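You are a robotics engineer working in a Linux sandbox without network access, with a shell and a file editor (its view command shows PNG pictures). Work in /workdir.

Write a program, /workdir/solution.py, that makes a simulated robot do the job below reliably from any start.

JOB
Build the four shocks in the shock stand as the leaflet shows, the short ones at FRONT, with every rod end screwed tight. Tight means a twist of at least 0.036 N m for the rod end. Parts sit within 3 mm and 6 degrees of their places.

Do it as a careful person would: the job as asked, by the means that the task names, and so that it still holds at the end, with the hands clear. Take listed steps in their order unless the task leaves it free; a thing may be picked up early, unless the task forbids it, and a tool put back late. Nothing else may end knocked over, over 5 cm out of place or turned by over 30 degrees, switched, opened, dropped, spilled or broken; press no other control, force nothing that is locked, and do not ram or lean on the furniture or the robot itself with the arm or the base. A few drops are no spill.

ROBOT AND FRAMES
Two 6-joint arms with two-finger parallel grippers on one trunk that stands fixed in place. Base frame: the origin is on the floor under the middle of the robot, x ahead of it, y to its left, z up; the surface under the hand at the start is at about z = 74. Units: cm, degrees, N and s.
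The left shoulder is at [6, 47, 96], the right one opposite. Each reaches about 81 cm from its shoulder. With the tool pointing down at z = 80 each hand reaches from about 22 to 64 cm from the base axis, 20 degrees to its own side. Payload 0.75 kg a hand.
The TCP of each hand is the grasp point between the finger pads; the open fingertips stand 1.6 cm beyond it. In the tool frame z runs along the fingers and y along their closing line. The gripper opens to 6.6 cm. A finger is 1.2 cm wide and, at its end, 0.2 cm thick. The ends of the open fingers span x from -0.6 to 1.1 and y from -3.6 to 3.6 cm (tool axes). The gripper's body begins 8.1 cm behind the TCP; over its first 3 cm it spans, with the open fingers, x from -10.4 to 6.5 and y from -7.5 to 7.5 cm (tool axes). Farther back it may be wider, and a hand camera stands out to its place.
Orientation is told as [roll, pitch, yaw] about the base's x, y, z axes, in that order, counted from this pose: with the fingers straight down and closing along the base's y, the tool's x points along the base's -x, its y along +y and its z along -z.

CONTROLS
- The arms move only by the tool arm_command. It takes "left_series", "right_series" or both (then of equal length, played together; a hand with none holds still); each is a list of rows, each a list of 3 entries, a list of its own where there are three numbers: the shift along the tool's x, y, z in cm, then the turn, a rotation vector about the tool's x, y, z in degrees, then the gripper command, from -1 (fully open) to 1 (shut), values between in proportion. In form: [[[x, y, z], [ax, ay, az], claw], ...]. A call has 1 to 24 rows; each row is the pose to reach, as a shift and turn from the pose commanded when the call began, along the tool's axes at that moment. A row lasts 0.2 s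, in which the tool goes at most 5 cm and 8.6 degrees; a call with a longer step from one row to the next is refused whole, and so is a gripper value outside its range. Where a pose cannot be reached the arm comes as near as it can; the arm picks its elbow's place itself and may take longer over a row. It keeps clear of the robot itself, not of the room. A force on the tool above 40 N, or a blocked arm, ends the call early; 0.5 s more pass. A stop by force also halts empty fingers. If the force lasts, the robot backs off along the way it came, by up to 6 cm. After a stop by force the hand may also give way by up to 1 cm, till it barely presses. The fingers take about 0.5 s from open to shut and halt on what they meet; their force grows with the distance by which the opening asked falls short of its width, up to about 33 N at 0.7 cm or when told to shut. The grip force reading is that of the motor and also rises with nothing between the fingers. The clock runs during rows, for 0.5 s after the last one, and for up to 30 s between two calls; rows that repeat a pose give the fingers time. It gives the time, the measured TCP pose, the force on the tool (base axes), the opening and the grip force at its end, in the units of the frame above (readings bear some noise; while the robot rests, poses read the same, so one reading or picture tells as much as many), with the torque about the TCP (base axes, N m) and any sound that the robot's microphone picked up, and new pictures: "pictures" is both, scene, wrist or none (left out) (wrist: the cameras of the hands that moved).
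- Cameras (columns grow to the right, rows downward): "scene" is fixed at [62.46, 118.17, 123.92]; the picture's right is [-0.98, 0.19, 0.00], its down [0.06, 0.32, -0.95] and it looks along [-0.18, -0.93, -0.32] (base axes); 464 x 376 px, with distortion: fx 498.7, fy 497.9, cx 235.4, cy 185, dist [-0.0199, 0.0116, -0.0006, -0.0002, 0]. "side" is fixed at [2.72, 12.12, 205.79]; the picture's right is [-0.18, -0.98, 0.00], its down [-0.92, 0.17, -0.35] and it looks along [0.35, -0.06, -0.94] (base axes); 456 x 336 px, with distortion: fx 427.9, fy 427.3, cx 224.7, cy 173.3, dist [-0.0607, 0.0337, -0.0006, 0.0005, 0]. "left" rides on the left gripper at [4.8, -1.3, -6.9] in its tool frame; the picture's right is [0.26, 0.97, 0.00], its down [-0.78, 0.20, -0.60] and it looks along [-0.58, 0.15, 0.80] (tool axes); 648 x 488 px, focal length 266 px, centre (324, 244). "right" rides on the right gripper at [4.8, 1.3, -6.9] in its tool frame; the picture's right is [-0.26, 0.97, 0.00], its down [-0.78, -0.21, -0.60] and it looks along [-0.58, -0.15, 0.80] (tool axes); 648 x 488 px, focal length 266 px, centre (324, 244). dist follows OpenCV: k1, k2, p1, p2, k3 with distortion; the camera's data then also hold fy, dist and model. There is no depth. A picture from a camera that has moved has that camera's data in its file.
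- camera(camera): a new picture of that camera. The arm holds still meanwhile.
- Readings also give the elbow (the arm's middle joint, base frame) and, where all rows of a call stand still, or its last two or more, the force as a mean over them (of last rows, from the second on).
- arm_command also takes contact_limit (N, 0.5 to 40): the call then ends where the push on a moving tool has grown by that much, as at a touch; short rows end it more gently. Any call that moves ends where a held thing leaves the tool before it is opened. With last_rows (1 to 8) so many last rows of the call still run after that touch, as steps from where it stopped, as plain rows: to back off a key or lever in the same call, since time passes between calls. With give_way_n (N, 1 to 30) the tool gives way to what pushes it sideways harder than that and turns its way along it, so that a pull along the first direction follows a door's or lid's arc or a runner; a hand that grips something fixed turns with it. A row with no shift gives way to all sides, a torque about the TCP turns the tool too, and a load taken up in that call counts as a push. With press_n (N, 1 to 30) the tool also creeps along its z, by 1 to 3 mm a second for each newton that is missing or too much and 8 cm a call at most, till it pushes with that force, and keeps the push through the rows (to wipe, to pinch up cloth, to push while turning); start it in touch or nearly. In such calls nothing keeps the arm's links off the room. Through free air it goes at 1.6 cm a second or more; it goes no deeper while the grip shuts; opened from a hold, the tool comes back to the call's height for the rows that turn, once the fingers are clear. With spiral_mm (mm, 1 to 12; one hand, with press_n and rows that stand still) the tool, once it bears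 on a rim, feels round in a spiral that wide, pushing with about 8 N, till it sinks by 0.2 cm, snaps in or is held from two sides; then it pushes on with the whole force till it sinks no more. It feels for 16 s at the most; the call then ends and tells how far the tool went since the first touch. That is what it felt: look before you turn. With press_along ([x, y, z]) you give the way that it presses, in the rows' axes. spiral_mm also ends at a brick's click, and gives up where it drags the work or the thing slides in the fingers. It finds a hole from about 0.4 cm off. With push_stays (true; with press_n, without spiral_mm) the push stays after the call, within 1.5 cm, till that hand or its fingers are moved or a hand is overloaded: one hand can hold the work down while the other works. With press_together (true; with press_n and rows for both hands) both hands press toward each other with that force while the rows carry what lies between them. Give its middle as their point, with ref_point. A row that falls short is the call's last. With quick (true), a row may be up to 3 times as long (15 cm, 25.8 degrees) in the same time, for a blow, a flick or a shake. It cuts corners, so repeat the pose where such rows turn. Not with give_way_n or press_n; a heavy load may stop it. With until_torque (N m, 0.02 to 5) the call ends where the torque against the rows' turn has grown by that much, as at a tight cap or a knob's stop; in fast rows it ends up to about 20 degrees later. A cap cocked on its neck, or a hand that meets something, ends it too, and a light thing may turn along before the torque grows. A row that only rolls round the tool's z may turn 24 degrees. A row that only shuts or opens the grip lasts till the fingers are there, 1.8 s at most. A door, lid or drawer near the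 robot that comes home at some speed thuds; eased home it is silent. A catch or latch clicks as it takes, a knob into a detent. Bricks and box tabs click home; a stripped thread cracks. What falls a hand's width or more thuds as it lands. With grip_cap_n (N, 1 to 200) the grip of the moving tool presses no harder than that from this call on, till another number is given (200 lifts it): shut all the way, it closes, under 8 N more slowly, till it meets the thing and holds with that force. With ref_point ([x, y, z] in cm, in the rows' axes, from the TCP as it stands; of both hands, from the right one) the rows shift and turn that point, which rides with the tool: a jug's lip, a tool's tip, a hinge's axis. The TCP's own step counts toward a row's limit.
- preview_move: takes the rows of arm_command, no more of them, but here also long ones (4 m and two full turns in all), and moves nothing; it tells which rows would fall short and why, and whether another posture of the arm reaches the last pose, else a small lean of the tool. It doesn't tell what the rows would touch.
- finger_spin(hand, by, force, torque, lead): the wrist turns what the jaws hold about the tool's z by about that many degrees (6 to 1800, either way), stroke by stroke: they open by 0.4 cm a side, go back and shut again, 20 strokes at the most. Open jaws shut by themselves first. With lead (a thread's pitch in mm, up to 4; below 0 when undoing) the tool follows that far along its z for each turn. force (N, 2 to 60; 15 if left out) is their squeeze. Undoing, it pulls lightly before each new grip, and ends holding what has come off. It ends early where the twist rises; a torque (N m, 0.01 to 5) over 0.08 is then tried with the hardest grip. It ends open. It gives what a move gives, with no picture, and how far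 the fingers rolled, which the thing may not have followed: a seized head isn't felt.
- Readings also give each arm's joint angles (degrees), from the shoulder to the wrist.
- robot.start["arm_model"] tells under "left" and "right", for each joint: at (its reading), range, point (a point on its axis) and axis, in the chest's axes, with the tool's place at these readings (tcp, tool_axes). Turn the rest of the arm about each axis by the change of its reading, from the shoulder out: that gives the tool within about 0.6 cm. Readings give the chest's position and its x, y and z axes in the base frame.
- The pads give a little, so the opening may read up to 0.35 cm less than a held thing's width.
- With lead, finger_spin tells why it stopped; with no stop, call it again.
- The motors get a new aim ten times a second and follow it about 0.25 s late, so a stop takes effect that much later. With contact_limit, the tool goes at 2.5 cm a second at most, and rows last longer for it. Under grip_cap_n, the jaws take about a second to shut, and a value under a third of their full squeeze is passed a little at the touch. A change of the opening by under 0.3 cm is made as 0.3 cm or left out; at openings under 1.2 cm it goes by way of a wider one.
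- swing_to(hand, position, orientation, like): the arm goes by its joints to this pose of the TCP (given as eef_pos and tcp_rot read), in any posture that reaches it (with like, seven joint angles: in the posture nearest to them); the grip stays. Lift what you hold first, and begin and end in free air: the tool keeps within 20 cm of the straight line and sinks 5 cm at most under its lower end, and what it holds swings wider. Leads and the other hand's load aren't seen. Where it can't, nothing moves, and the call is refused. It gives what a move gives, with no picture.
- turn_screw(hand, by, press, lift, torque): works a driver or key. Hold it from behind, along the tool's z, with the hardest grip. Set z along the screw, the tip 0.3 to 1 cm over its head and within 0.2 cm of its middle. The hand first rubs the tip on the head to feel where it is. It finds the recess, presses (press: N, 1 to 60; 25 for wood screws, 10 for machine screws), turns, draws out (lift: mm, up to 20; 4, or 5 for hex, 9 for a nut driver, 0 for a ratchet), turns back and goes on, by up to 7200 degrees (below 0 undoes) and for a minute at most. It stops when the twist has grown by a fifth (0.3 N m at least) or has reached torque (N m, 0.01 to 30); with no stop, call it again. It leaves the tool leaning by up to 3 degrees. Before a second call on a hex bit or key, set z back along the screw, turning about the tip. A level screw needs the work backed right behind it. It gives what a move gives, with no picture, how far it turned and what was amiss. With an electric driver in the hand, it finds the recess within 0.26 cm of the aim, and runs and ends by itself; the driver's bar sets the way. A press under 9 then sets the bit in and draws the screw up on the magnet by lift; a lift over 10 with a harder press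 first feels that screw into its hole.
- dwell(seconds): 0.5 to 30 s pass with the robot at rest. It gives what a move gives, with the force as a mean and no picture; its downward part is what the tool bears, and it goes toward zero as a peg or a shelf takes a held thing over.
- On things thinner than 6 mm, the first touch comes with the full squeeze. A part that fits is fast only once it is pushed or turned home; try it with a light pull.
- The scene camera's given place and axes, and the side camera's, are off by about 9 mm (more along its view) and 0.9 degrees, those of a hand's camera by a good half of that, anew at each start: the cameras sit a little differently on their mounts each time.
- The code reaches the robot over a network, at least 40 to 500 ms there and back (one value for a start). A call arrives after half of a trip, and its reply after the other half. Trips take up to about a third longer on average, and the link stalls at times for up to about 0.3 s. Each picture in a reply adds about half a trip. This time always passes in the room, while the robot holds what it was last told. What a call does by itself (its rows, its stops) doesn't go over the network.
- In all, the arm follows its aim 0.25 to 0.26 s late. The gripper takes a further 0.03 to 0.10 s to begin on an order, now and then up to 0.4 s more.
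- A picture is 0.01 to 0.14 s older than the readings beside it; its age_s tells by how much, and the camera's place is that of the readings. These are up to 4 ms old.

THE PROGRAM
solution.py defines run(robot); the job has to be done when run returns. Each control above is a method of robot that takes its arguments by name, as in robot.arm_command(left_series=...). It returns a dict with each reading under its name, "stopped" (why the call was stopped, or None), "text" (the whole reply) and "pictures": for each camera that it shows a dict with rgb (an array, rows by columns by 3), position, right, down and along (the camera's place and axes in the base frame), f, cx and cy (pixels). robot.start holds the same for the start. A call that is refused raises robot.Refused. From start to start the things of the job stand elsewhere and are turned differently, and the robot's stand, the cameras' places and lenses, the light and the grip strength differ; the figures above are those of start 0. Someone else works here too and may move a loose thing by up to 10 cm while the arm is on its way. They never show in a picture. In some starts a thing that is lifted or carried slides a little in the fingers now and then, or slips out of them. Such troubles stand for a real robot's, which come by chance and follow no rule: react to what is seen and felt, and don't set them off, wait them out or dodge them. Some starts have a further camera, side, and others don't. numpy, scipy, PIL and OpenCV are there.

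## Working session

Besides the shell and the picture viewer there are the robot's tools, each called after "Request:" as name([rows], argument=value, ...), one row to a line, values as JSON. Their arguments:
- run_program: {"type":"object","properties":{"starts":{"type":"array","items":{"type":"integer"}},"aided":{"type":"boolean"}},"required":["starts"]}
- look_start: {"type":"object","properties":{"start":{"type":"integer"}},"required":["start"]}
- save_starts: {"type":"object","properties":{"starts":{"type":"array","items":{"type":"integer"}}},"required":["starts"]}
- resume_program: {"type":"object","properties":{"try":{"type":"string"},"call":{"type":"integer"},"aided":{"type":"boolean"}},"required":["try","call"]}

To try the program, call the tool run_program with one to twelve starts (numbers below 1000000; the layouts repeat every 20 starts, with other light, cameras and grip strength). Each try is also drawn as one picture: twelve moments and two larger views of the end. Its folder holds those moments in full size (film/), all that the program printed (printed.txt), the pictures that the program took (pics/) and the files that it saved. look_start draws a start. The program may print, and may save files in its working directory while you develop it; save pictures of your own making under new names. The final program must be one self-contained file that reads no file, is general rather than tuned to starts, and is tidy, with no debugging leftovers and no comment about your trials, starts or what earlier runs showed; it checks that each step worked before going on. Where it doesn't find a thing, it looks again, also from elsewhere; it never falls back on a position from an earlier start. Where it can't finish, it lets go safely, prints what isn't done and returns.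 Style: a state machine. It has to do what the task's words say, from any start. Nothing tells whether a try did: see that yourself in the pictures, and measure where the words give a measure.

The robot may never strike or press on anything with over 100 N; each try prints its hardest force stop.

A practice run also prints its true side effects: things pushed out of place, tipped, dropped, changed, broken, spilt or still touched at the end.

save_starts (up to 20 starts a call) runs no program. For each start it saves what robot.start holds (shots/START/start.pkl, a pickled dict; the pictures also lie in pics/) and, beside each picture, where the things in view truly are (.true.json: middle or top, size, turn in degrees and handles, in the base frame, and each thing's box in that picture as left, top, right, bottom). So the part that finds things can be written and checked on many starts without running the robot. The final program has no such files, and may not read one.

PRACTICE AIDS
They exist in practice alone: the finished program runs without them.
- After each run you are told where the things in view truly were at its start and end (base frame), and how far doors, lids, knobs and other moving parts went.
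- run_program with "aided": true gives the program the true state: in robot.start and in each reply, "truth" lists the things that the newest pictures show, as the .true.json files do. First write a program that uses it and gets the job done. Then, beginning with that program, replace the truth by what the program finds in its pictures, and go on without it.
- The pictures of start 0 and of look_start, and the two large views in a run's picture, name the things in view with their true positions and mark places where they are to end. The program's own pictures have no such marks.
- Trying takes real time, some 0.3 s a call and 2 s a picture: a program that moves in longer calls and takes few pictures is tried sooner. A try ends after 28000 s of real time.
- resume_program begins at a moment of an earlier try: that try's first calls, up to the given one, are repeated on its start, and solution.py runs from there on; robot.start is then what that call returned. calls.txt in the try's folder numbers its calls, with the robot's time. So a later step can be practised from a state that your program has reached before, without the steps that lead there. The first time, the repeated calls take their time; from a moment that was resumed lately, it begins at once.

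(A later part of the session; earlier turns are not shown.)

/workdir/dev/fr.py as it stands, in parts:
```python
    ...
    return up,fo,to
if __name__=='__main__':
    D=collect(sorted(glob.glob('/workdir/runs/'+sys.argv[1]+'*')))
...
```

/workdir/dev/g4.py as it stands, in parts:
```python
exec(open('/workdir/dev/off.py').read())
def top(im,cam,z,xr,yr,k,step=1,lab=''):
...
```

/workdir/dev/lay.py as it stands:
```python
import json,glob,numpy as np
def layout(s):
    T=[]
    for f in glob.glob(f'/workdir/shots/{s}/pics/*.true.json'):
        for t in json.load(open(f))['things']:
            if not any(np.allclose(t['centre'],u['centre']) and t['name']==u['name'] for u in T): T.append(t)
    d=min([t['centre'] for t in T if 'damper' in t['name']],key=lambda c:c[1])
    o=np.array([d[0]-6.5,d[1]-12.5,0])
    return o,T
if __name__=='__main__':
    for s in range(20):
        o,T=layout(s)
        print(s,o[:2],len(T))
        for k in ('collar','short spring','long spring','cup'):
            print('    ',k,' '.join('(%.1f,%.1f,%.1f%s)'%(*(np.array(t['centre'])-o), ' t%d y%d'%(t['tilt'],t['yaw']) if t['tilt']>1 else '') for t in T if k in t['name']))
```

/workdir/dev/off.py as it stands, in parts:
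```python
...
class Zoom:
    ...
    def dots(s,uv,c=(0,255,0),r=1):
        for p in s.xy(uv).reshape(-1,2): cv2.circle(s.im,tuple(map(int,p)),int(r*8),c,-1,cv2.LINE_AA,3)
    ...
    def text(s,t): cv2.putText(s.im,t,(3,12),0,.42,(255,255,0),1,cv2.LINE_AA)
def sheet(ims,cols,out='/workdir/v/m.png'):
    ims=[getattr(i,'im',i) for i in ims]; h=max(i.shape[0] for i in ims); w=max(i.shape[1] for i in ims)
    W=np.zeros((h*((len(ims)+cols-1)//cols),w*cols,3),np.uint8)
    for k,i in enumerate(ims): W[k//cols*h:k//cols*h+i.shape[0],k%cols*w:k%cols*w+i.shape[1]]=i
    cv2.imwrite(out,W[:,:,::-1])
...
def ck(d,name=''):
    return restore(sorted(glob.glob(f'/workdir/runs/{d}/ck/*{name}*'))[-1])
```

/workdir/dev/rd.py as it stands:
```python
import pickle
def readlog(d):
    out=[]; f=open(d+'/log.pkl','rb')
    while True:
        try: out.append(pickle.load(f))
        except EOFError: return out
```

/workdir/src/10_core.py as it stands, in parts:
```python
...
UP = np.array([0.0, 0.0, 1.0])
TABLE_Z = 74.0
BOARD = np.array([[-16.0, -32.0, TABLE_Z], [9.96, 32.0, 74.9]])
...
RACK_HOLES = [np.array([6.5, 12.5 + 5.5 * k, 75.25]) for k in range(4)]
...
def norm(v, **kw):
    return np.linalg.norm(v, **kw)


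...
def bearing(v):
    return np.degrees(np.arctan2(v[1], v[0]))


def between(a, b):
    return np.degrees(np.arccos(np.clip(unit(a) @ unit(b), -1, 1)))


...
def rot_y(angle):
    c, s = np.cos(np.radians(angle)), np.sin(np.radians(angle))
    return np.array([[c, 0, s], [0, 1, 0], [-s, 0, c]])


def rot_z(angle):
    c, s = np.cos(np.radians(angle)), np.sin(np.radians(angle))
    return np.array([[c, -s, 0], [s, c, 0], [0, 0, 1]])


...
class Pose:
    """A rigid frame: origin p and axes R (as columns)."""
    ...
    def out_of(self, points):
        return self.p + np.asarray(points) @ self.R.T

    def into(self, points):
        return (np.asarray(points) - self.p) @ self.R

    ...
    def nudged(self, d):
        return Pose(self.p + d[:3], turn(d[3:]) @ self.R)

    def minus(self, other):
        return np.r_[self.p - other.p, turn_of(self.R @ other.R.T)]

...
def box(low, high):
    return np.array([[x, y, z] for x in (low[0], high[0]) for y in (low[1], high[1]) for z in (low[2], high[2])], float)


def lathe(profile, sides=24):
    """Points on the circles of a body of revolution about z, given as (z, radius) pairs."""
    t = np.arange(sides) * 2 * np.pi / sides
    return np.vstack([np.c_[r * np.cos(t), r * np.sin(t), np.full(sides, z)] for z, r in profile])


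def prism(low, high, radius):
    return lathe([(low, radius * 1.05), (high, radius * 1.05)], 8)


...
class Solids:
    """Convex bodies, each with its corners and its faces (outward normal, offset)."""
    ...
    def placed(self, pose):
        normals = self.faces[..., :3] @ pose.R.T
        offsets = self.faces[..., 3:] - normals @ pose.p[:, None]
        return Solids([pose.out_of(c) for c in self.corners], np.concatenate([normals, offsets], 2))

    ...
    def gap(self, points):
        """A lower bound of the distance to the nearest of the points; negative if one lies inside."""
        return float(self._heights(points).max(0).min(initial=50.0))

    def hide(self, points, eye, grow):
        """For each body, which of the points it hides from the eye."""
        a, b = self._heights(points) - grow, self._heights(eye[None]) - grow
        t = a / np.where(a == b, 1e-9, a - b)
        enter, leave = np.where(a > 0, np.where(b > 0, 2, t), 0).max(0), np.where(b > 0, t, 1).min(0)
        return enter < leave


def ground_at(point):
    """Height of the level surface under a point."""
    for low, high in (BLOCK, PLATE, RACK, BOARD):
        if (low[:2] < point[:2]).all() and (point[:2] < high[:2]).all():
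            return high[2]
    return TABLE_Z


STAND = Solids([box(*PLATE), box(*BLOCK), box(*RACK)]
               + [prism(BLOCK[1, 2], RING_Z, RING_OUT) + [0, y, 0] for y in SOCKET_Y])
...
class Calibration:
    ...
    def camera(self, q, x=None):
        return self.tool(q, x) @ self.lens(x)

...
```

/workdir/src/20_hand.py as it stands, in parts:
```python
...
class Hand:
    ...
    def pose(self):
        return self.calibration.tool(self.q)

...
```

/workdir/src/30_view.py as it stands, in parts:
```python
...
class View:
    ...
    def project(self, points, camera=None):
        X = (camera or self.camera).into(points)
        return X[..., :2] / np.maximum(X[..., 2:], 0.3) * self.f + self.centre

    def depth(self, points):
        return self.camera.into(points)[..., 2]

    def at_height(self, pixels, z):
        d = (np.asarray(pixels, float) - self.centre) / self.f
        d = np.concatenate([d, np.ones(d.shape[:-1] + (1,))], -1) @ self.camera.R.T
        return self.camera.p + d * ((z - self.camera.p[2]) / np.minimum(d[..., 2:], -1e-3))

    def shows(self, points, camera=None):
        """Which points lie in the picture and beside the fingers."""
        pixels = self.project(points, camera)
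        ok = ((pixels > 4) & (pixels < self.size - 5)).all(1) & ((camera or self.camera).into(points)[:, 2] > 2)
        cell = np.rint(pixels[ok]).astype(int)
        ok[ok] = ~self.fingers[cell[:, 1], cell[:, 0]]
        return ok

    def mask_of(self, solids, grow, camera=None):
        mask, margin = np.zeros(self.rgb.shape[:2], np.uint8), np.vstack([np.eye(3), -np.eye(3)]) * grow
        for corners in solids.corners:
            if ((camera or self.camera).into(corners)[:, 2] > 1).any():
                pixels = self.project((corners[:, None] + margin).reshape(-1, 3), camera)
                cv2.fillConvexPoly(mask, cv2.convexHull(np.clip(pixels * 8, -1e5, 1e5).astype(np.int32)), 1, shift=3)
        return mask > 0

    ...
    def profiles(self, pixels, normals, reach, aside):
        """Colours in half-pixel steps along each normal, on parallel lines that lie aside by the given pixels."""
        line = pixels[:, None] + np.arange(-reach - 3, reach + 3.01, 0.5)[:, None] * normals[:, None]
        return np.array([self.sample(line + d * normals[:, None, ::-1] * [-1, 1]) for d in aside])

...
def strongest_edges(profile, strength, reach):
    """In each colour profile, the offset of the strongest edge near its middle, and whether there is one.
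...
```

View /workdir/v/m.png

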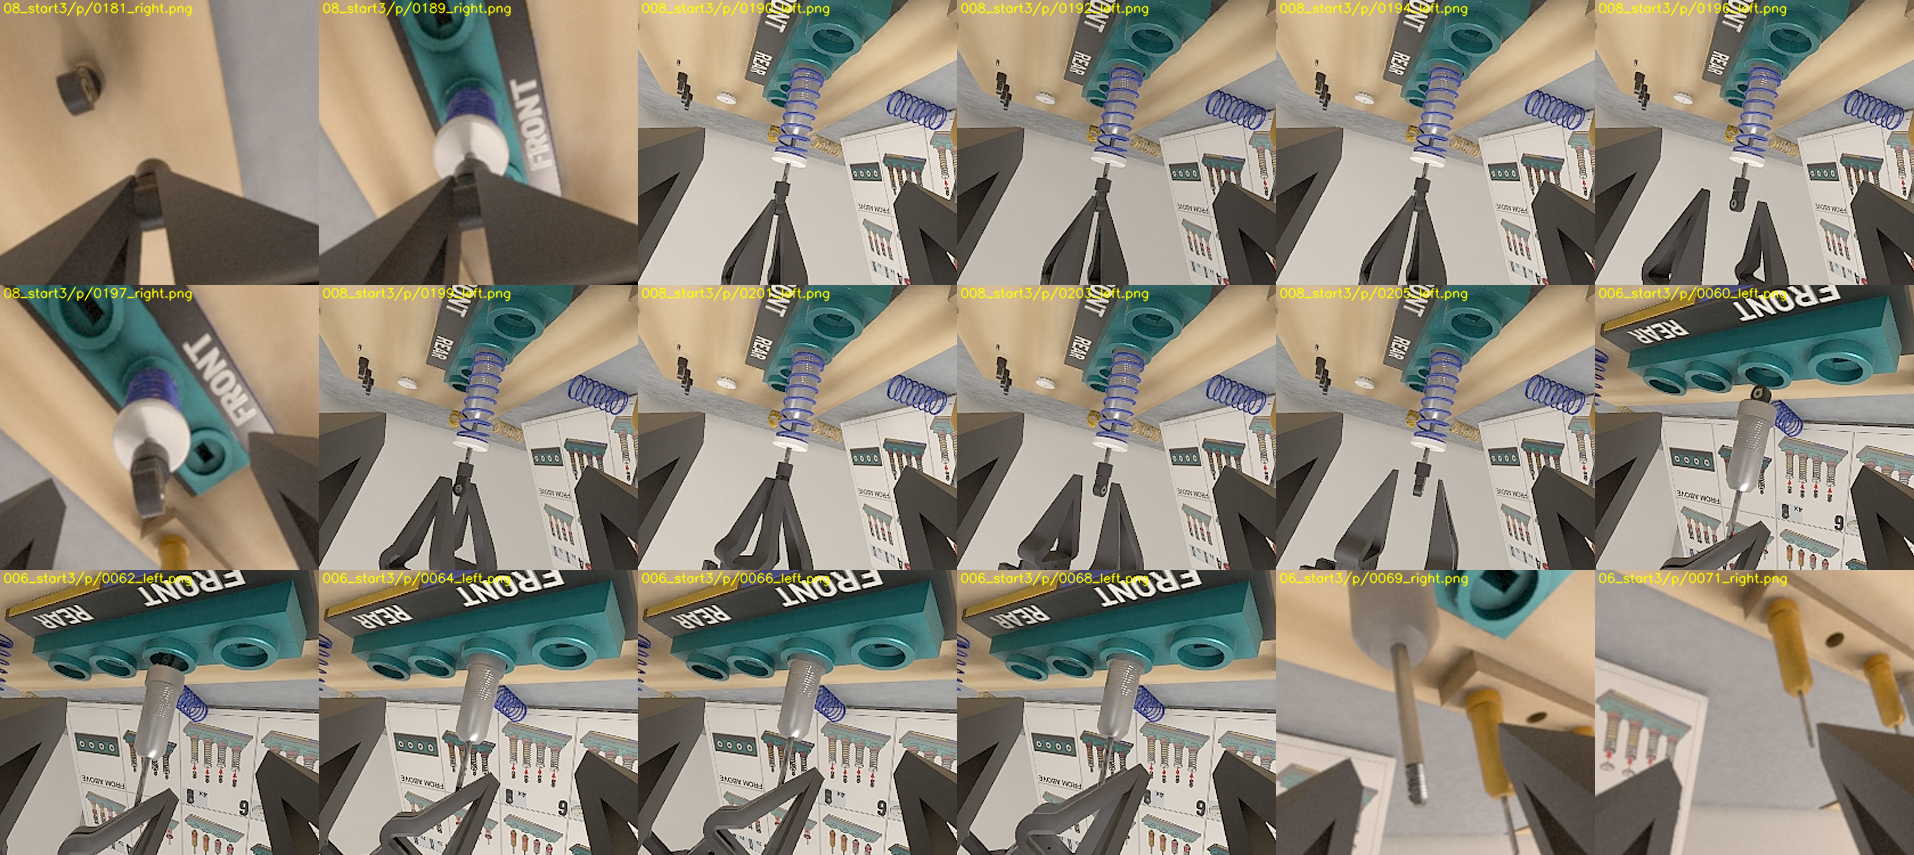

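```bash
cd /workdir && cat > src/40_parts.py <<'E'


# ---------------------------------------------------------------------------------------------------------------------
# The parts, and their poses from their outlines in pictures
# ---------------------------------------------------------------------------------------------------------------------

# How much a colour looks like each paint; it drops by more than 1 from a part to what lies behind it.
PAINTS = {
    "red": lambda r, g, b: np.clip(np.minimum(r - g, r - 2 * g + b), 0, 70) / 14,
    "blue": lambda r, g, b: np.clip(b - np.maximum(r, g), 0, 90) / 10,
    "yellow": lambda r, g, b: np.minimum(g - 1.25 * b, 70) / 11,
    "white": lambda r, g, b: (b - 1.5 * np.clip(r - b - 10, 0, 50)) / 16,
    "black": lambda r, g, b: -np.minimum(np.maximum(np.maximum(r, g), b), 130) / 14,
}
# How far a pose may be off in x, y, z and in its turn about them.
RESTING = np.array([0.5, 0.5, 0.005, 0.1, 0.1, 20.0])
LEANING = np.array([0.3, 0.3, 0.2, 8.0, 8.0, 20.0])
LOOSE = np.array([0.4, 0.4, 0.4, 5.0, 5.0, 20.0])


def eye(z, radius, thickness):
    """A ring eye that stands in a part's xz plane."""
    return lathe([(-thickness / 2, radius), (thickness / 2, radius)])[:, [0, 2, 1]] + [0, 0, z]


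class Kind:
    """A part's shape about its z axis, from its foot up, as convex pieces with their paints."""

    def __init__(self, name, paint, pieces, bulk, pitch=0.0):
        self.name, self.paint, self.pieces, self.pitch = name, paint, pieces, pitch
        self.points = np.vstack([points for points, _ in pieces])
        self.height = self.points[:, 2].max()
        self.middle = UP * self.height / 2
        self.solids = Solids([prism(*section) for section in bulk])
        self.radius = max(radius for _, _, radius in bulk)


def damper(name, paint, shoulder, tip):
    return Kind(name, paint, [(eye(0.63, 0.63, 0.65), "black"), (lathe([(1.3, 1.19), (2.3, 1.19)]), paint),
                              (lathe([(2.3, 0.98), (shoulder - 0.55, 0.98), (shoulder, 0.6)]), paint),
                              (lathe([(shoulder, 0.19), (tip, 0.19)], 12), None)],
                [(0, 1.3, 0.65), (1.3, 2.3, 1.19), (2.3, shoulder, 0.98), (shoulder, tip, 0.2)])


def spring(name, paint, length):
    return Kind(name, paint, [(lathe([(0, 1.28), (length, 1.28)]), paint)], [(0, length, 1.28)], pitch=0.85)


SHORT_DAMPER, LONG_DAMPER = damper("short damper", None, 6.65, 10.35), damper("long damper", "yellow", 7.8, 11.9)
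COLLAR = Kind("collar", "red", [(lathe([(0, 1.45), (0.8, 1.45)]), "red")], [(0, 0.8, 1.45)])
SHORT_SPRING, LONG_SPRING = spring("short spring", "blue", 6.0), spring("long spring", "yellow", 7.6)
CUP = Kind("cup", "white", [(lathe([(0, 1.0), (0.4, 1.0)]), "white"), (lathe([(0.4, 1.35), (0.9, 1.35)]), "white")],
           [(0, 0.9, 1.35)])
ROD_END = Kind("rod end", "black", [(lathe([(0, 0.55), (1.0, 0.55)]), "black"), (eye(2.0, 0.6, 0.62), "black"),
                                    (box((-0.35, -0.31, 1.0), (0.35, 0.31, 2.0)), "black")], [(0, 2.6, 0.6)])
DAMPERS, SPRINGS = (SHORT_DAMPER, LONG_DAMPER), (SHORT_SPRING, LONG_SPRING)
KINDS = DAMPERS + (COLLAR,) + SPRINGS + (CUP, ROD_END)


class Part:
    """A part of some kind at a pose in the bench frame."""

    def __init__(self, kind, pose, spread=RESTING):
        self.kind, self.pose, self.spread = kind, pose, spread
        self.support = 0.0

    def middle(self):
        return self.pose.out_of(self.kind.middle)

    def tilt(self):
        return between(self.pose.R[:, 2], UP)

    def solids(self):
        return self.kind.solids.placed(self.pose)

    def outline(self, view):
        """Points of the part on its outline in a picture, with their outward normals there and their piece."""
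        found, hulls = [], []
        for n, (points, _) in enumerate(self.kind.pieces):
            uv = view.project(self.pose.out_of(points))
            order = cv2.convexHull(uv.astype(np.float32), returnPoints=False)[:, 0]
            order = np.r_[order, order[0]]
            sides = np.diff(uv[order], axis=0)
            length = norm(sides, axis=1) + 1e-9
            normals = sides[:, ::-1] * [1, -1] / length[:, None]
            hulls.append((normals, (normals * uv[order[1:]]).sum(1)))
            run = np.r_[0, length.cumsum()]
            at = np.arange(0, run[-1], max(1.5, run[-1] / 70))
            k = np.searchsorted(run, at, "right") - 1
            t = ((at - run[k]) / length[k])[:, None]
            found.append(np.c_[points[order[k]] * (1 - t) + points[order[k + 1]] * t, normals[k], np.full(len(k), n)])
        e = np.vstack(found)
        uv = view.project(self.pose.out_of(e[:, :3]))
        outer = np.all([((uv @ N.T - d).max(1) > 1.0) | (e[:, 5] == n) for n, (N, d) in enumerate(hulls)], 0)
        return e[outer, :3], e[outer, 3:5], e[outer, 5].astype(int)

    def _match(self, view, cover, reach):
        """Outline points with the edges found for them, how many were sought, and the share of the outline in view."""
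        local, normal, piece = self.outline(view)
        P = self.pose.out_of(local)
        seen = view.shows(P) & ~cover.hide(P, view.camera.p, 0.05).any(0)
        local, normal, piece, uv = local[seen], normal[seen], piece[seen], view.project(P[seen])
        found = np.zeros(len(uv), bool)
        for n in np.unique(piece):
            k, paint = piece == n, PAINTS.get(self.kind.pieces[n][1])
            if self.kind.pitch:
                half = np.ceil(0.55 * self.kind.pitch * view.f / view.depth(self.middle()))
                colours = view.profiles(uv[k], normal[k], reach, np.arange(-half, half + 1))
                profile = paint(*np.moveaxis(colours, 3, 0)).max(0)[..., None]
                strength = profile[:, :-4, 0] - profile[:, 4:, 0]
            else:
                profile = view.profiles(uv[k], normal[k], reach, (-1, 0, 1)).mean(0)
                level = paint(*np.moveaxis(profile, 2, 0)) if paint else None
                strength = level[:, :-4] - level[:, 4:] if paint else norm(profile[:, :-4] - profile[:, 4:], axis=2) / 12
            offset, found[k] = strongest_edges(profile, strength, reach)
            uv[k] += offset[:, None] * normal[k]
        return local[found], uv[found], normal[found], len(found), seen.mean()

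    def in_picture(self, view):
        middle = self.middle()
        return view.depth(middle) > 3 and (np.abs(view.project(middle) - view.centre) < view.centre + 40).all()

    def agreement(self, view, cover):
        """The share of the outline that is in view, and the share of that on which the picture has its edge."""
        if not self.in_picture(view):
            return 0.0, 0.0
        local, uv, normal, sought, seen = self._match(view, cover, 2)
        r = ((view.project(self.pose.out_of(local)) - uv) * normal).sum(1)
        return seen * min(1.0, sought / 15), float((1 / (1 + (r / 1.1) ** 4)).sum() / max(sought, 1))

    def fit(self, views, cover, spread=None, reaches=(6, 3, 2)):
        """Move the pose to where the outline lies on the pictures' edges. Returns the covariance of the result."""
        expected, H = self.pose, np.diag((self.spread if spread is None else spread) ** -2.0)
        stiffness = H
        for reach in reaches:
            matches = [(view, *self._match(view, cover, reach)) for view in views if self.in_picture(view)]
            matches = [m[:4] for m in matches if len(m[1]) > max(4, 0.35 * m[4])]
            for width in reach / np.array([1.5, 2.0, 2.5]):
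                H, g = stiffness.copy(), stiffness @ self.pose.minus(expected)
                for view, local, uv, normal in matches:
                    P = self.pose.out_of(local)
                    r = ((view.project(P) - uv) * normal).sum(1)
                    pull = view.pull(P, normal, view.camera)
                    J = np.c_[pull, np.radians(np.cross(P - self.pose.p, pull))]
                    w = 1 / (1 + (r / width) ** 2) ** 2 / max(width, 1.0) ** 2
                    H += (J.T * w) @ J
                    g += (J.T * w) @ r
                self.pose = self.pose.nudged(-np.linalg.solve(H, g))
        return np.linalg.inv(H)


def attitudes(kind):
    """The ways in which a part may rest, each with its spread and with how usual it is."""
    if kind in (COLLAR, CUP):
        yield np.eye(3), RESTING, 1.0
        for yaw in range(0, 360, 45):
            yield from ((rot_z(yaw) @ rot_y(tilt), LEANING, 0.85) for tilt in (28, 55))
        return
    for yaw in range(0, 180, 30) if kind is ROD_END else [0] if kind in SPRINGS else []:
        yield rot_z(yaw), RESTING, 1.0
    for yaw in range(0, 180 if kind in SPRINGS else 360, 12):
        yield rot_z(yaw) @ rot_y(90) @ rot_z(90), RESTING, 0.9


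def blobs(view, paint, known):
    """Convex outlines of the patches of a paint that the mask of known things does not account for."""
    colours = cv2.GaussianBlur(view.rgb * view.gain, (0, 0), 0.7)
    level = np.clip(PAINTS[paint](*cv2.split(colours)) * 10 + 128, 0, 255).astype(np.uint8)
    rise = cv2.morphologyEx(level, cv2.MORPH_TOPHAT, np.ones((81, 81), np.uint8))
    mask = ((rise > {"white": 50, "black": 30, "yellow": 28}.get(paint, 20)) & ~known).astype(np.uint8)
    outlines = cv2.findContours(cv2.morphologyEx(mask, cv2.MORPH_CLOSE, np.ones((3, 3))), cv2.RETR_EXTERNAL,
                                cv2.CHAIN_APPROX_SIMPLE)[0]
    hulls = [cv2.convexHull(outline).astype(np.float32) for outline in outlines]
    return sorted((hull for hull in hulls if 40 < cv2.contourArea(hull) < 30000), key=cv2.contourArea)[-25:]


def guesses(kind, view, hull):
    """The few resting poses in which a part would cover about the same patch of the picture."""
    moments, ranked = cv2.moments(hull), []
    centre = np.array([moments["m10"], moments["m01"]]) / moments["m00"]
    for R, spread, usual in attitudes(kind):
        drop = ((kind.middle - kind.points) @ R[2]).max()
        middle = view.at_height(centre, BOARD[1, 2] + drop)
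        if spread is LEANING:
            middle = view.at_height(centre, TABLE_Z + drop + 0.1)
        elif ground_at(middle) == TABLE_Z:
            middle = view.at_height(centre, TABLE_Z + drop)
        if view.depth(middle) > 50 or np.abs(middle[:2]).max() > 60:
            continue
        part = Part(kind, Pose(middle - R @ kind.middle, R), spread)
        shape = cv2.convexHull(view.project(part.pose.out_of(kind.points)).astype(np.float32))
        area = cv2.contourArea(shape)
        if not 0.4 < area / moments["m00"] < 2.5:
            if not ranked and not 0.1 < area / moments["m00"] < 10:
                break
            continue
        shared = cv2.intersectConvexConvex(shape, hull)[0]
        ranked.append((usual * shared / (area + moments["m00"] - shared), usual, part))
    return [(usual, part) for overlap, usual, part in sorted(ranked, key=lambda g: -g[0])[:4] if overlap > 0.45]
E
cat > src/50_world.py <<'E'


# ---------------------------------------------------------------------------------------------------------------------
# What is where
# ---------------------------------------------------------------------------------------------------------------------

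class World:
    """The loose parts and the mounted ones, kept up to date from every picture."""

    def __init__(self):
        self.loose, self.mounted, self.views = [], [], []

    def cover(self, *but):
        return sum((part.solids() for part in self.loose + self.mounted if part not in but), STAND)

    def take_in(self, view):
        """Confirm, move or drop the loose parts that the picture should show, and add those that are new."""
        self.views = self.views[-11:] + [view]
        for part in list(self.loose):
            self._check(part, view)
        known = view.fingers | view.mask_of(self.cover(), 0.15)
        for kind in KINDS[2:]:
            for hull in blobs(view, kind.paint, known):
                self._add(kind, view, hull)

    def _check(self, part, view):
        cover = self.cover(part)
        seen, share = part.agreement(view, cover)
        if seen > 0.45:
            moved = Part(part.kind, part.pose, part.spread)
            moved.fit([view], cover)
            share = moved.agreement(view, cover)[1]
            if share > 0.55:
                part.pose, part.support = moved.pose, part.support + seen * share
            elif share < 0.4 and seen > 0.6:
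                self.loose.remove(part)

    def _add(self, kind, view, hull):
        cover, best = self.cover(), None
        for usual, part in guesses(kind, view, hull):
            part.fit([view], cover)
            seen, share = part.agreement(view, cover)
            if seen < 0.45 or share < 0.5 or cover.gap(part.middle()[None]) < 0:
                continue
            part.fit(self.views, cover)
            votes = np.array([part.agreement(other, cover) for other in self.views])
            part.support = usual * (votes[:, 0] * np.clip(votes[:, 1] - 0.4, 0, 1)).sum() / 0.6
            if votes[-1, 1] > 0.6 and (best is None or part.support > best.support):
                best = part
        if best:
            self.loose.append(best)
E
cat > dev/t_find.py <<'E'
exec(open('/workdir/dev/off.py').read())
def report(W,s,verbose=True):
    o,T=layout(s%20); used=set(); out=[]
    for t in T:
        if 'damper' in t['name']: continue
        c=np.array(t['centre'])-o
        m=[p for p in W.loose if p.kind.name in t['name'] and norm(p.middle()-c)<1.5]
        if not m: out.append('MISS %s %s t%d'%(t['name'],c,t['tilt'])); continue
        p=m[0]; used.add(id(p)); e=p.middle()-c; E.append(np.r_[KINDS.index(p.kind),e])
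        if norm(e)>.25 or abs(p.tilt()-t['tilt'])>4: out.append('OFF %s %s e %s tilt %.0f/%.0f sup %.1f'%(t['name'],c,e,p.tilt(),t['tilt'],p.support))
    for p in W.loose:
        if id(p) not in used: out.append('extra %s %s t%.0f y%.0f sup %.1f'%(p.kind.name,p.middle(),p.tilt(),bearing(p.pose.R[:,0]),p.support))
    print(s); [print('    ',x) for x in out]
E=[]
if __name__=='__main__':
  for d in sorted(glob.glob('/workdir/runs/010_*')):
    s=int(d.split('start')[1])
    if len(sys.argv)>1 and str(s) not in sys.argv[1:]: continue
    L,R,views=ck(os.path.basename(d)); W=World(); t0=time.time()
    for k in range(4): W.mounted.append(Part(DAMPERS[1-k%2],Pose(RACK_HOLES[k],rot_z(90))))
    for v in views:
        if v.located: W.take_in(v)
    print('%.1f s'%(time.time()-t0),end=' '); report(W,s)
  E=np.array(E)
  for k in range(2,6): print(KINDS[k].name,E[E[:,0]==k,1:].mean(0),E[E[:,0]==k,1:].std(0))
E
python3 dev/t_find.py 23 22 26
```

```text
4.5 s 22
     MISS short spring [-15.7 -12.3  77.9] t0
     OFF long spring [  1.4 -31.4  78.7] e [-0.   -0.29  0.  ] tilt 0/0 sup 5.9
     OFF spring cup [-12.2  10.1  75.3] e [ 0.01 -0.18 -0.09] tilt 11/0 sup 6.9
     MISS long spring [  7.8 -31.4  78.7] t0
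     extra rod end [-11.48 -14.22  76.2 ] t0 y102 sup 5.9
     extra rod end [-11.47 -18.71  76.2 ] t0 y92 sup 3.2
     extra rod end [-11.34 -25.49  75.45] t90 y-178 sup 0.5
     extra rod end [-11.56 -22.94  76.2 ] t0 y90 sup 2.2
     extra rod end [ 5.47 10.24 76.2 ] t0 y155 sup 0.9
5.1 s 23
     OFF spring collar [-15.4  28.9  75.3] e [-0.11  0.28 -0.  ] tilt 0/0 sup 1.4
     OFF spring cup [-12.2   7.   75.3] e [-0.09 -0.31 -0.31] tilt 6/0 sup 8.0
     MISS spring collar [-18.9  38.   74.4] t0
     MISS short spring [ -1.5 -16.5  77.9] t0
     OFF spring collar [-5.4 41.1 74.4] e [-0.02 -0.04  0.61] tilt 18/0 sup 0.6
     OFF long spring [  4.2 -37.2  75.3] e [ 0.05 -0.26 -0.02] tilt 90/90 sup 5.4
     OFF spring cup [-15.5  -0.2  75.3] e [-0.12 -0.38 -0.29] tilt 5/0 sup 5.6
     extra rod end [-11.54 -23.03  76.2 ] t0 y90 sup 3.3
     extra rod end [-11.54 -18.67  76.2 ] t0 y97 sup 3.7
     extra rod end [-11.51 -27.61  76.2 ] t0 y93 sup 2.0
     extra rod end [-12.6  -15.72  76.2 ] t0 y93 sup 4.4
     extra rod end [ -5.78 -22.87  76.2 ] t0 y145 sup 0.4
     extra short spring [ -0.65 -18.32  76.18] t90 y-156 sup 0.5
5.0 s 26
     OFF spring collar [-16.3  24.4  75.2] e [-0.22  0.25 -0.33] tilt 38/38 sup 3.4
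     OFF long spring [ 11.6 -36.5  75.2] e [ 0.17 -0.41  0.08] tilt 90/90 sup 6.4
     MISS spring collar [-17.7  37.9  74.4] t0
     OFF long spring [  4.3 -38.   75.3] e [ 0.07 -0.33 -0.02] tilt 90/90 sup 5.2
     extra rod end [-11.52 -14.1   76.2 ] t0 y94 sup 6.2
     extra rod end [-11.52 -18.63  76.2 ] t0 y94 sup 4.5
     extra rod end [-11.56 -27.81  76.2 ] t0 y89 sup 2.7
     extra rod end [ -9.84 -24.64  76.2 ] t0 y57 sup 2.9
     extra rod end [ 6.25 10.04 75.45] t90 y78 sup 0.5
collar [-0.05  0.06  0.02] [0.07 0.11 0.22]
short spring [-0.03 -0.05  0.02] [0.05 0.07 0.03]
long spring [ 0.02 -0.28  0.03] [0.12 0.1  0.05]
cup [-0.03 -0.14 -0.03] [0.05 0.11 0.13]
```

```bash
cd /workdir && cat >> dev/off.py <<'E'
def draw(view,part,cover,half=45,k=3,reach=2):
    c=view.project(part.middle()); c=np.clip(np.rint(c).astype(int),half,view.size-half)
    z=Zoom(np.clip(view.rgb*view.gain,0,255),(c[0]-half,c[1]-half,c[0]+half,c[1]+half),k,.8)
    local,n,pc=part.outline(view); z.dots(view.project(part.pose.out_of(local)),(255,0,255),.7)
    local,uv,n,sought,seen=part._match(view,cover,reach)
    if len(uv): z.dots(uv,(0,255,0),.9)
    z.text('%.2f %.2f'%part.agreement(view,cover)); return z
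def truth_part(s,name,i):
    o,T=layout(s%20); t=[t for t in T if name in t['name']][i]; kind=[k for k in KINDS if k.name in t['name']][0]
    R=rot_z(t['yaw'])@rot_y(t['tilt']); return Part(kind,Pose(np.array(t['centre'])-o-R@kind.middle,R))
E
cat > /tmp/a.py <<'E'
exec(open('/workdir/dev/off.py').read())
ims=[]
for s,name,i in ((23,'short spring',1),(22,'short spring',1),(22,'long spring',1),(23,'cup',0)):
    L,R,views=ck('010_start%d'%s); p=truth_part(s,name,i); print(p.middle())
    vs=[v for v in views if v.located and p.agreement(v,STAND)[0]>.4][:7]
    p.fit(vs,STAND); print(p.middle())
    ims+=[draw(v,p,STAND) for v in vs]+[np.zeros((270,270,3),np.uint8)]*(7-len(vs))
sheet(ims,7)
E
python3 /tmp/a.py
```

```text
[ -1.5 -16.5  77.9]
[ -1.5  -16.51  77.9 ]
[-15.7 -12.3  77.9]
[-15.78 -12.32  77.9 ]
[  7.8 -31.4  78.7]
[  7.8  -31.45  78.7 ]
[-12.2   7.   75.3]
[-12.23   7.03  75.3 ]
```

View /workdir/v/m.png

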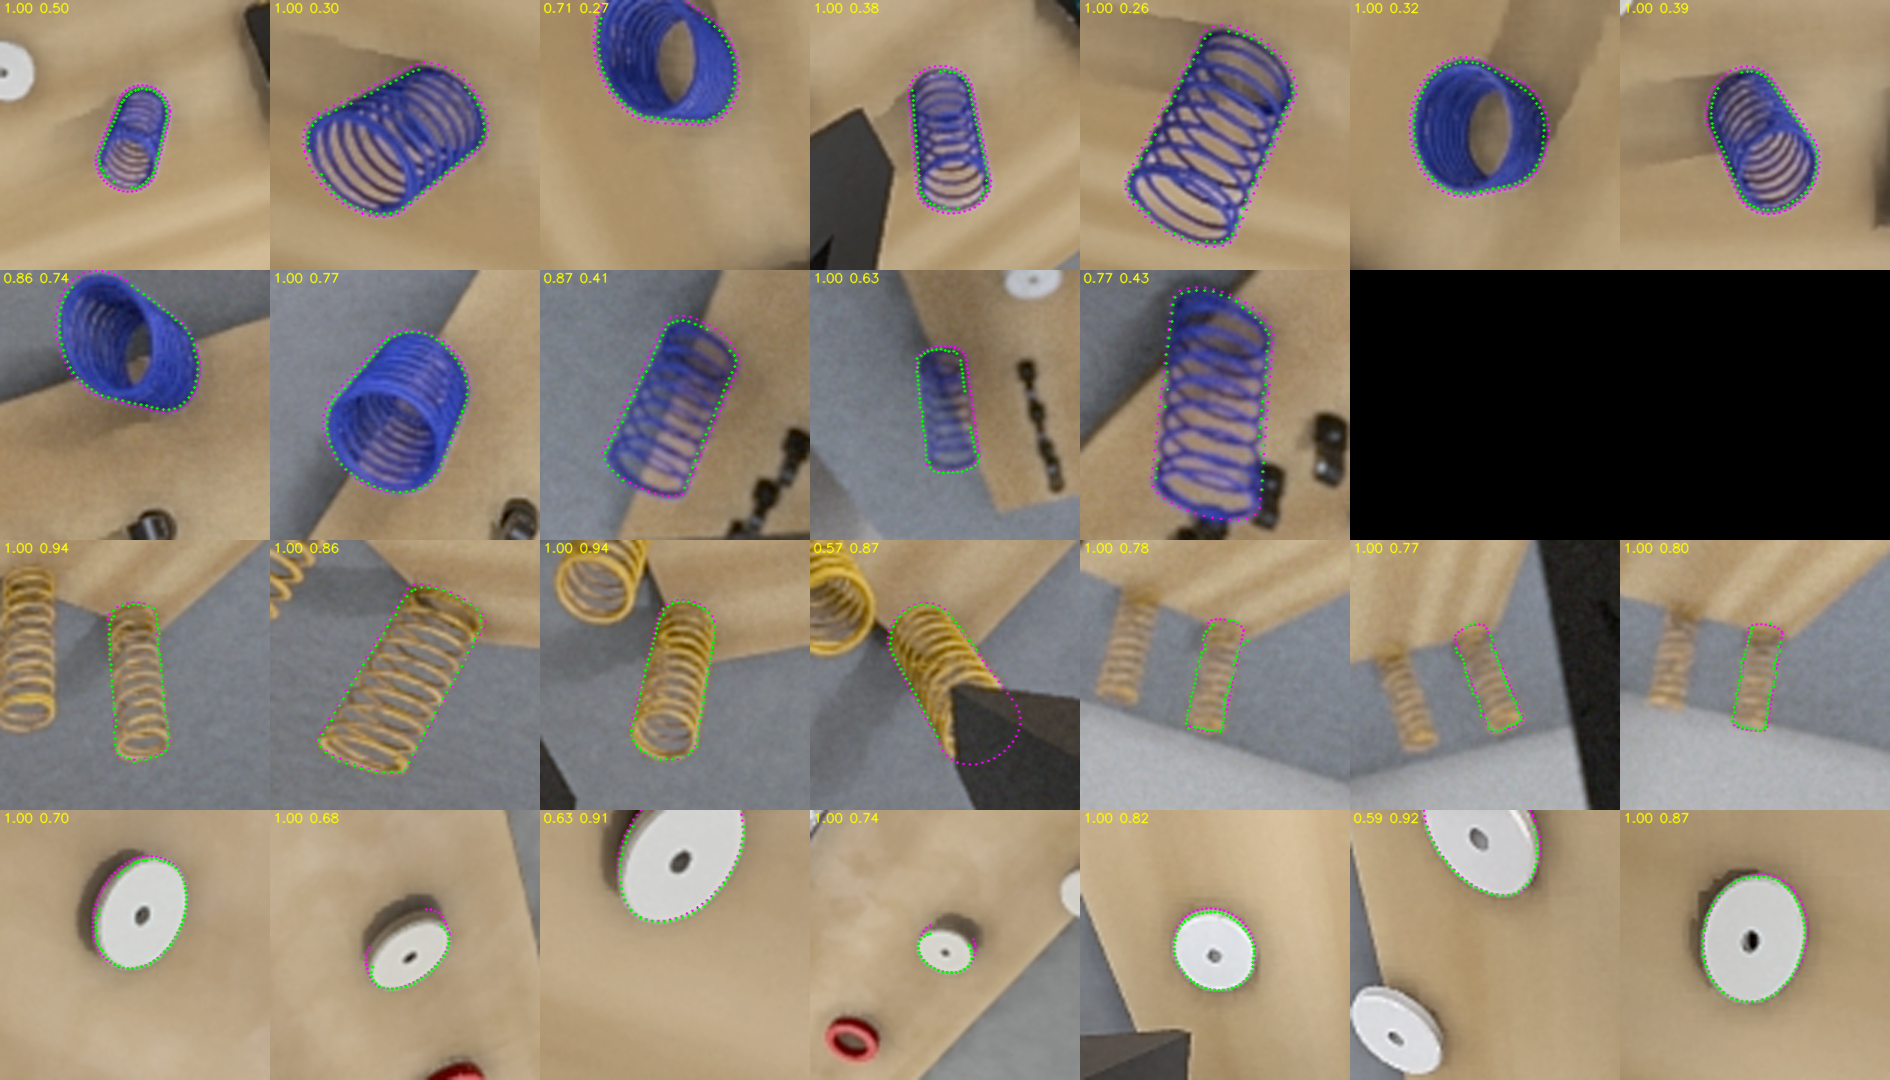

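```bash
cd /workdir && python3 - <<'E'
import re
s=open('src/40_parts.py').read()
s=s.replace('''    "blue": lambda r, g, b: np.clip(b - np.maximum(r, g), 0, 90) / 10,''','''    "blue": lambda r, g, b: np.minimum(b - np.maximum(r, g), 80) / 12,''')
s=s.replace('''# How far a pose may be off''','''# A patch of paint rises by so much over its surroundings within so many pixels, or it reaches a sure level.
PATCHES = {"red": (2.0, 81, 9.0), "blue": (1.6, 9, 3.0), "yellow": (1.6, 9, 4.0), "white": (3.0, 81, 99.0),
           "black": (3.0, 81, 99.0)}
# How far a pose may be off''')
s=s.replace('''        self.points = np.vstack([points for points, _ in pieces])
''','''        self.points = lathe([(z, radius) for low, high, radius in bulk for z in (low, high)], 12)
''')
s=s.replace('''CUP = Kind("cup", "white", [(lathe([(0, 1.0), (0.4, 1.0)]), "white"), (lathe([(0.4, 1.35), (0.9, 1.35)]), "white")],
           [(0, 0.9, 1.35)])''','''CUP = Kind("cup", "white", [(lathe([(0.4, 1.35), (0.9, 1.35)]), "white")], [(0, 0.4, 1.0), (0.4, 0.9, 1.35)])''')
s=s.replace('''            uv = view.project(self.pose.out_of(points))
            order''','''            if self.kind is CUP:
                # Only its bright face has a sharp outline.
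                points = np.split(points, 2)[int(self.pose.into(view.camera.p)[2] > 0)]
            uv = view.project(self.pose.out_of(points))
            order''')
s=s.replace('''                profile = paint(*np.moveaxis(colours, 3, 0)).max(0)[..., None]
                strength = profile[:, :-4, 0] - profile[:, 4:, 0]
            else:
                profile = view.profiles(uv[k], normal[k], reach, (-1, 0, 1)).mean(0)
                level = paint(*np.moveaxis(profile, 2, 0)) if paint else None
                strength = level[:, :-4] - level[:, 4:] if paint else norm(profile[:, :-4] - profile[:, 4:], axis=2) / 12
''','''                profile = np.take_along_axis(colours, paint(*colours.T).T.argmax(0)[None, ..., None], 0)[0]
            else:
                profile = view.profiles(uv[k], normal[k], reach, (-1, 0, 1)).mean(0)
            level = paint(*profile.T).T if paint else None
            strength = level[:, :-4] - level[:, 4:] if paint else norm(profile[:, :-4] - profile[:, 4:], axis=2) / 12
''')
s=s.replace('''    level = np.clip(PAINTS[paint](*cv2.split(colours)) * 10 + 128, 0, 255).astype(np.uint8)
    rise = cv2.morphologyEx(level, cv2.MORPH_TOPHAT, np.ones((81, 81), np.uint8))
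    mask = ((rise > {"white": 50, "black": 30, "yellow": 28}.get(paint, 20)) & ~known).astype(np.uint8)
''','''    level, (least, width, sure) = PAINTS[paint](*cv2.split(colours)), PATCHES[paint]
    rise = cv2.morphologyEx(level, cv2.MORPH_TOPHAT, np.ones((width, width), np.uint8))
    mask = (((rise > least) | (level > sure)) & ~known).astype(np.uint8)
''')
open('src/40_parts.py','w').write(s)
s=open('src/50_world.py').read()
s=s.replace('''        if seen > 0.45:
            moved = Part(part.kind, part.pose, part.spread)
            moved.fit([view], cover)
            share = moved.agreement(view, cover)[1]
            if share > 0.55:
                part.pose, part.support = moved.pose, part.support + seen * share
            elif share < 0.4 and seen > 0.6:
                self.loose.remove(part)
''','''        if seen < 0.45 or view.depth(part.middle()) > 45:
            return
        for views in (self.views, [view]):
            moved = Part(part.kind, part.pose, part.spread)
            moved.fit(views, cover)
            share = moved.agreement(view, cover)[1]
            if share > 0.6:
                part.pose, part.support = moved.pose, part.support + seen * share
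                return
        if share < 0.4 and seen > 0.6:
            self.loose.remove(part)
''')
s=s.replace('''            if votes[-1, 1] > 0.6 and (best''','''            if part.spread is LEANING and part.tilt() < 15:
                continue
            if votes[-1, 1] > 0.6 and (best''')
open('src/50_world.py','w').write(s)
E
python3 dev/t_find.py
```

```text
5.2 s 21
     MISS long spring [-17.8 -37.4  77.8] t0
     OFF spring collar [-15.1  33.   74.9] e [ 0.24 -0.45  0.7 ] tilt 34/23 sup 1.4
     extra rod end [-11.52 -14.02  76.2 ] t0 y92 sup 6.3
     extra rod end [-11.51 -18.53  76.2 ] t0 y93 sup 3.8
     extra rod end [-11.52 -23.04  76.2 ] t0 y92 sup 3.2
     extra rod end [-13.32 -26.05  76.2 ] t0 y78 sup 1.8
5.5 s 22
     OFF spring cup [-16.7  -1.5  74.9] e [ 0.07 -0.16 -0.25] tilt 33/40 sup 4.2
     extra rod end [-11.54 -14.04  76.2 ] t0 y97 sup 5.4
     extra rod end [-11.53 -18.53  76.2 ] t0 y93 sup 2.8
     extra rod end [-11.35 -25.47  75.5 ] t90 y-178 sup 0.5
     extra rod end [-11.52 -23.05  76.2 ] t0 y87 sup 1.9
     extra cup [17.66 -7.45 75.32] t53 y-172 sup 0.4
4.7 s 23
     MISS spring collar [-18.9  38.   74.4] t0
     OFF spring collar [-5.4 41.1 74.4] e [-0.02 -0.05  0.65] tilt 18/0 sup 0.6
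     extra rod end [-11.52 -23.03  76.2 ] t0 y90 sup 2.9
     extra rod end [-11.52 -18.53  76.2 ] t0 y94 sup 2.9
     extra rod end [-11.51 -27.59  76.2 ] t0 y91 sup 2.0
     extra rod end [-12.62 -15.63  76.2 ] t0 y88 sup 4.5
     extra rod end [ 25.26 -15.61  74.6 ] t90 y38 sup 0.5
5.4 s 24
     MISS short spring [13.  -5.8 75.3] t90
     MISS long spring [  7.4 -31.8  78.7] t0
     extra rod end [-11.53 -14.03  76.2 ] t0 y91 sup 6.3
     extra rod end [-11.53 -18.52  76.2 ] t0 y92 sup 3.8
     extra rod end [-11.53 -23.04  76.2 ] t0 y91 sup 2.9
     extra rod end [-11.53 -27.56  76.2 ] t0 y90 sup 2.9
     extra long spring [  7.76 -33.48  77.8 ] t0 y-16 sup 2.5
4.5 s 26
     MISS spring collar [-17.7  37.9  74.4] t0
     extra rod end [-11.53 -14.04  76.2 ] t0 y93 sup 6.2
     extra rod end [-11.53 -18.55  76.2 ] t0 y93 sup 3.9
     extra rod end [-11.52 -27.61  76.2 ] t0 y97 sup 1.9
     extra rod end [ -9.83 -24.57  76.2 ] t0 y52 sup 1.9
     extra rod end [28.56 -9.08 74.6 ] t90 y161 sup 0.7
4.9 s 29
     extra rod end [-11.52 -14.02  76.2 ] t0 y93 sup 6.0
     extra rod end [-11.53 -18.53  76.2 ] t0 y89 sup 3.9
     extra rod end [-11.52 -27.55  76.2 ] t0 y92 sup 2.9
     extra rod end [-12.92 -23.65  76.2 ] t0 y46 sup 2.6
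     extra rod end [34.68 -2.19 74.6 ] t90 y-110 sup 0.3
5.5 s 30
     OFF spring collar [-11.5  28.   75.3] e [-0.05  0.06  0.04] tilt 5/0 sup 2.3
     MISS long spring [ -1.1 -35.9  75.2] t90
     extra rod end [-11.53 -18.55  76.2 ] t0 y91 sup 3.5
     extra rod end [-12.11 -14.84  76.2 ] t0 y118 sup 4.7
     extra rod end [-11.53 -23.03  76.2 ] t0 y89 sup 2.9
     extra rod end [-11.52 -27.54  76.2 ] t0 y90 sup 1.9
     extra rod end [ 6.12 10.17 75.5 ] t90 y94 sup 1.0
     extra cup [-5.29 39.15 74.97] t19 y37 sup 0.3
5.6 s 34
     extra cup [ -2.16 -20.08  74.75] t9 y26 sup 1.9
     extra rod end [-11.55 -14.07  76.2 ] t0 y95 sup 7.5
     extra rod end [-11.56 -18.77  76.2 ] t0 y96 sup 4.6
     extra rod end [-11.53 -27.57  76.2 ] t0 y90 sup 2.8
     extra rod end [-10.42 -22.35  76.2 ] t0 y138 sup 2.7
     extra rod end [ 6.01 10.05 75.5 ] t90 y-100 sup 0.6
5.1 s 35
     extra rod end [-11.52 -14.03  76.2 ] t0 y93 sup 7.1
     extra rod end [-11.51 -23.04  76.2 ] t0 y93 sup 5.1
     extra rod end [-13.12 -16.93  76.2 ] t0 y46 sup 4.9
     extra rod end [-11.51 -27.54  76.2 ] t0 y91 sup 3.2
     extra rod end [-16.52  16.    74.6 ] t90 y180 sup 0.4
     extra rod end [ 5.98 10.08 75.5 ] t90 y-99 sup 1.3
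6.3 s 37
     MISS spring cup [-16.4  -2.6  75.1] t56
     OFF spring cup [-15.2 -24.   75.3] e [-0.06 -0.08 -0.1 ] tilt 12/0 sup 2.3
     OFF spring cup [-11.5  -2.7  75.3] e [-0.02  0.01 -0.01] tilt 6/0 sup 10.7
     extra rod end [-11.64 -12.29  75.5 ] t90 y178 sup 3.8
     extra rod end [-11.53 -18.54  76.2 ] t0 y91 sup 4.3
     extra rod end [-11.52 -23.05  76.2 ] t0 y93 sup 2.3
     extra rod end [ -9.92 -27.96  76.2 ] t0 y-25 sup 1.4
     extra rod end [37.7   4.13 75.3 ] t0 y95 sup 0.6
5.0 s 38
     OFF spring collar [-12.8  11.7  75.3] e [-0.02  0.    0.12] tilt 10/0 sup 4.8
     OFF spring cup [-15.5 -23.3  75.3] e [-0.06 -0.08 -0.07] tilt 13/0 sup 2.3
     OFF spring cup [ -6.9 -23.5  75.3] e [-0.   -0.05 -0.07] tilt 7/0 sup 3.5
     extra rod end [-11.55 -14.04  76.2 ] t0 y97 sup 4.5
     extra rod end [-11.58 -23.27  76.2 ] t0 y91 sup 2.4
     extra rod end [-11.52 -27.56  76.2 ] t0 y90 sup 1.8
     extra rod end [-11.63 -17.24  75.5 ] t90 y-167 sup 1.5
     extra rod end [-14.98 -24.51  76.2 ] t0 y43 sup 0.4
8.1 s 39
     OFF long spring [ 14.2 -27.9  75.2] e [ 0.61 -0.47  0.08] tilt 90/90 sup 3.0
     extra rod end [-9.92 -9.27 76.2 ] t0 y96 sup 8.1
     extra rod end [ -9.94 -16.55  76.2 ] t0 y130 sup 5.2
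     extra rod end [-11.54 -23.05  76.2 ] t0 y92 sup 3.8
     extra rod end [-11.55 -27.59  76.2 ] t0 y94 sup 2.0
     extra long spring [ 49.31 -34.72  75.28] t90 y-173 sup 0.4
     extra rod end [ 31.73 -19.81  75.3 ] t0 y56 sup 0.4
     extra rod end [ 6.28  9.95 75.5 ] t90 y82 sup 0.7
collar [-0.02  0.04  0.04] [0.05 0.08 0.14]
short spring [-0.01 -0.04  0.  ] [0.04 0.06 0.02]
long spring [ 0.04 -0.09  0.01] [0.14 0.1  0.03]
cup [-0.03  0.01  0.03] [0.02 0.04 0.05]
```

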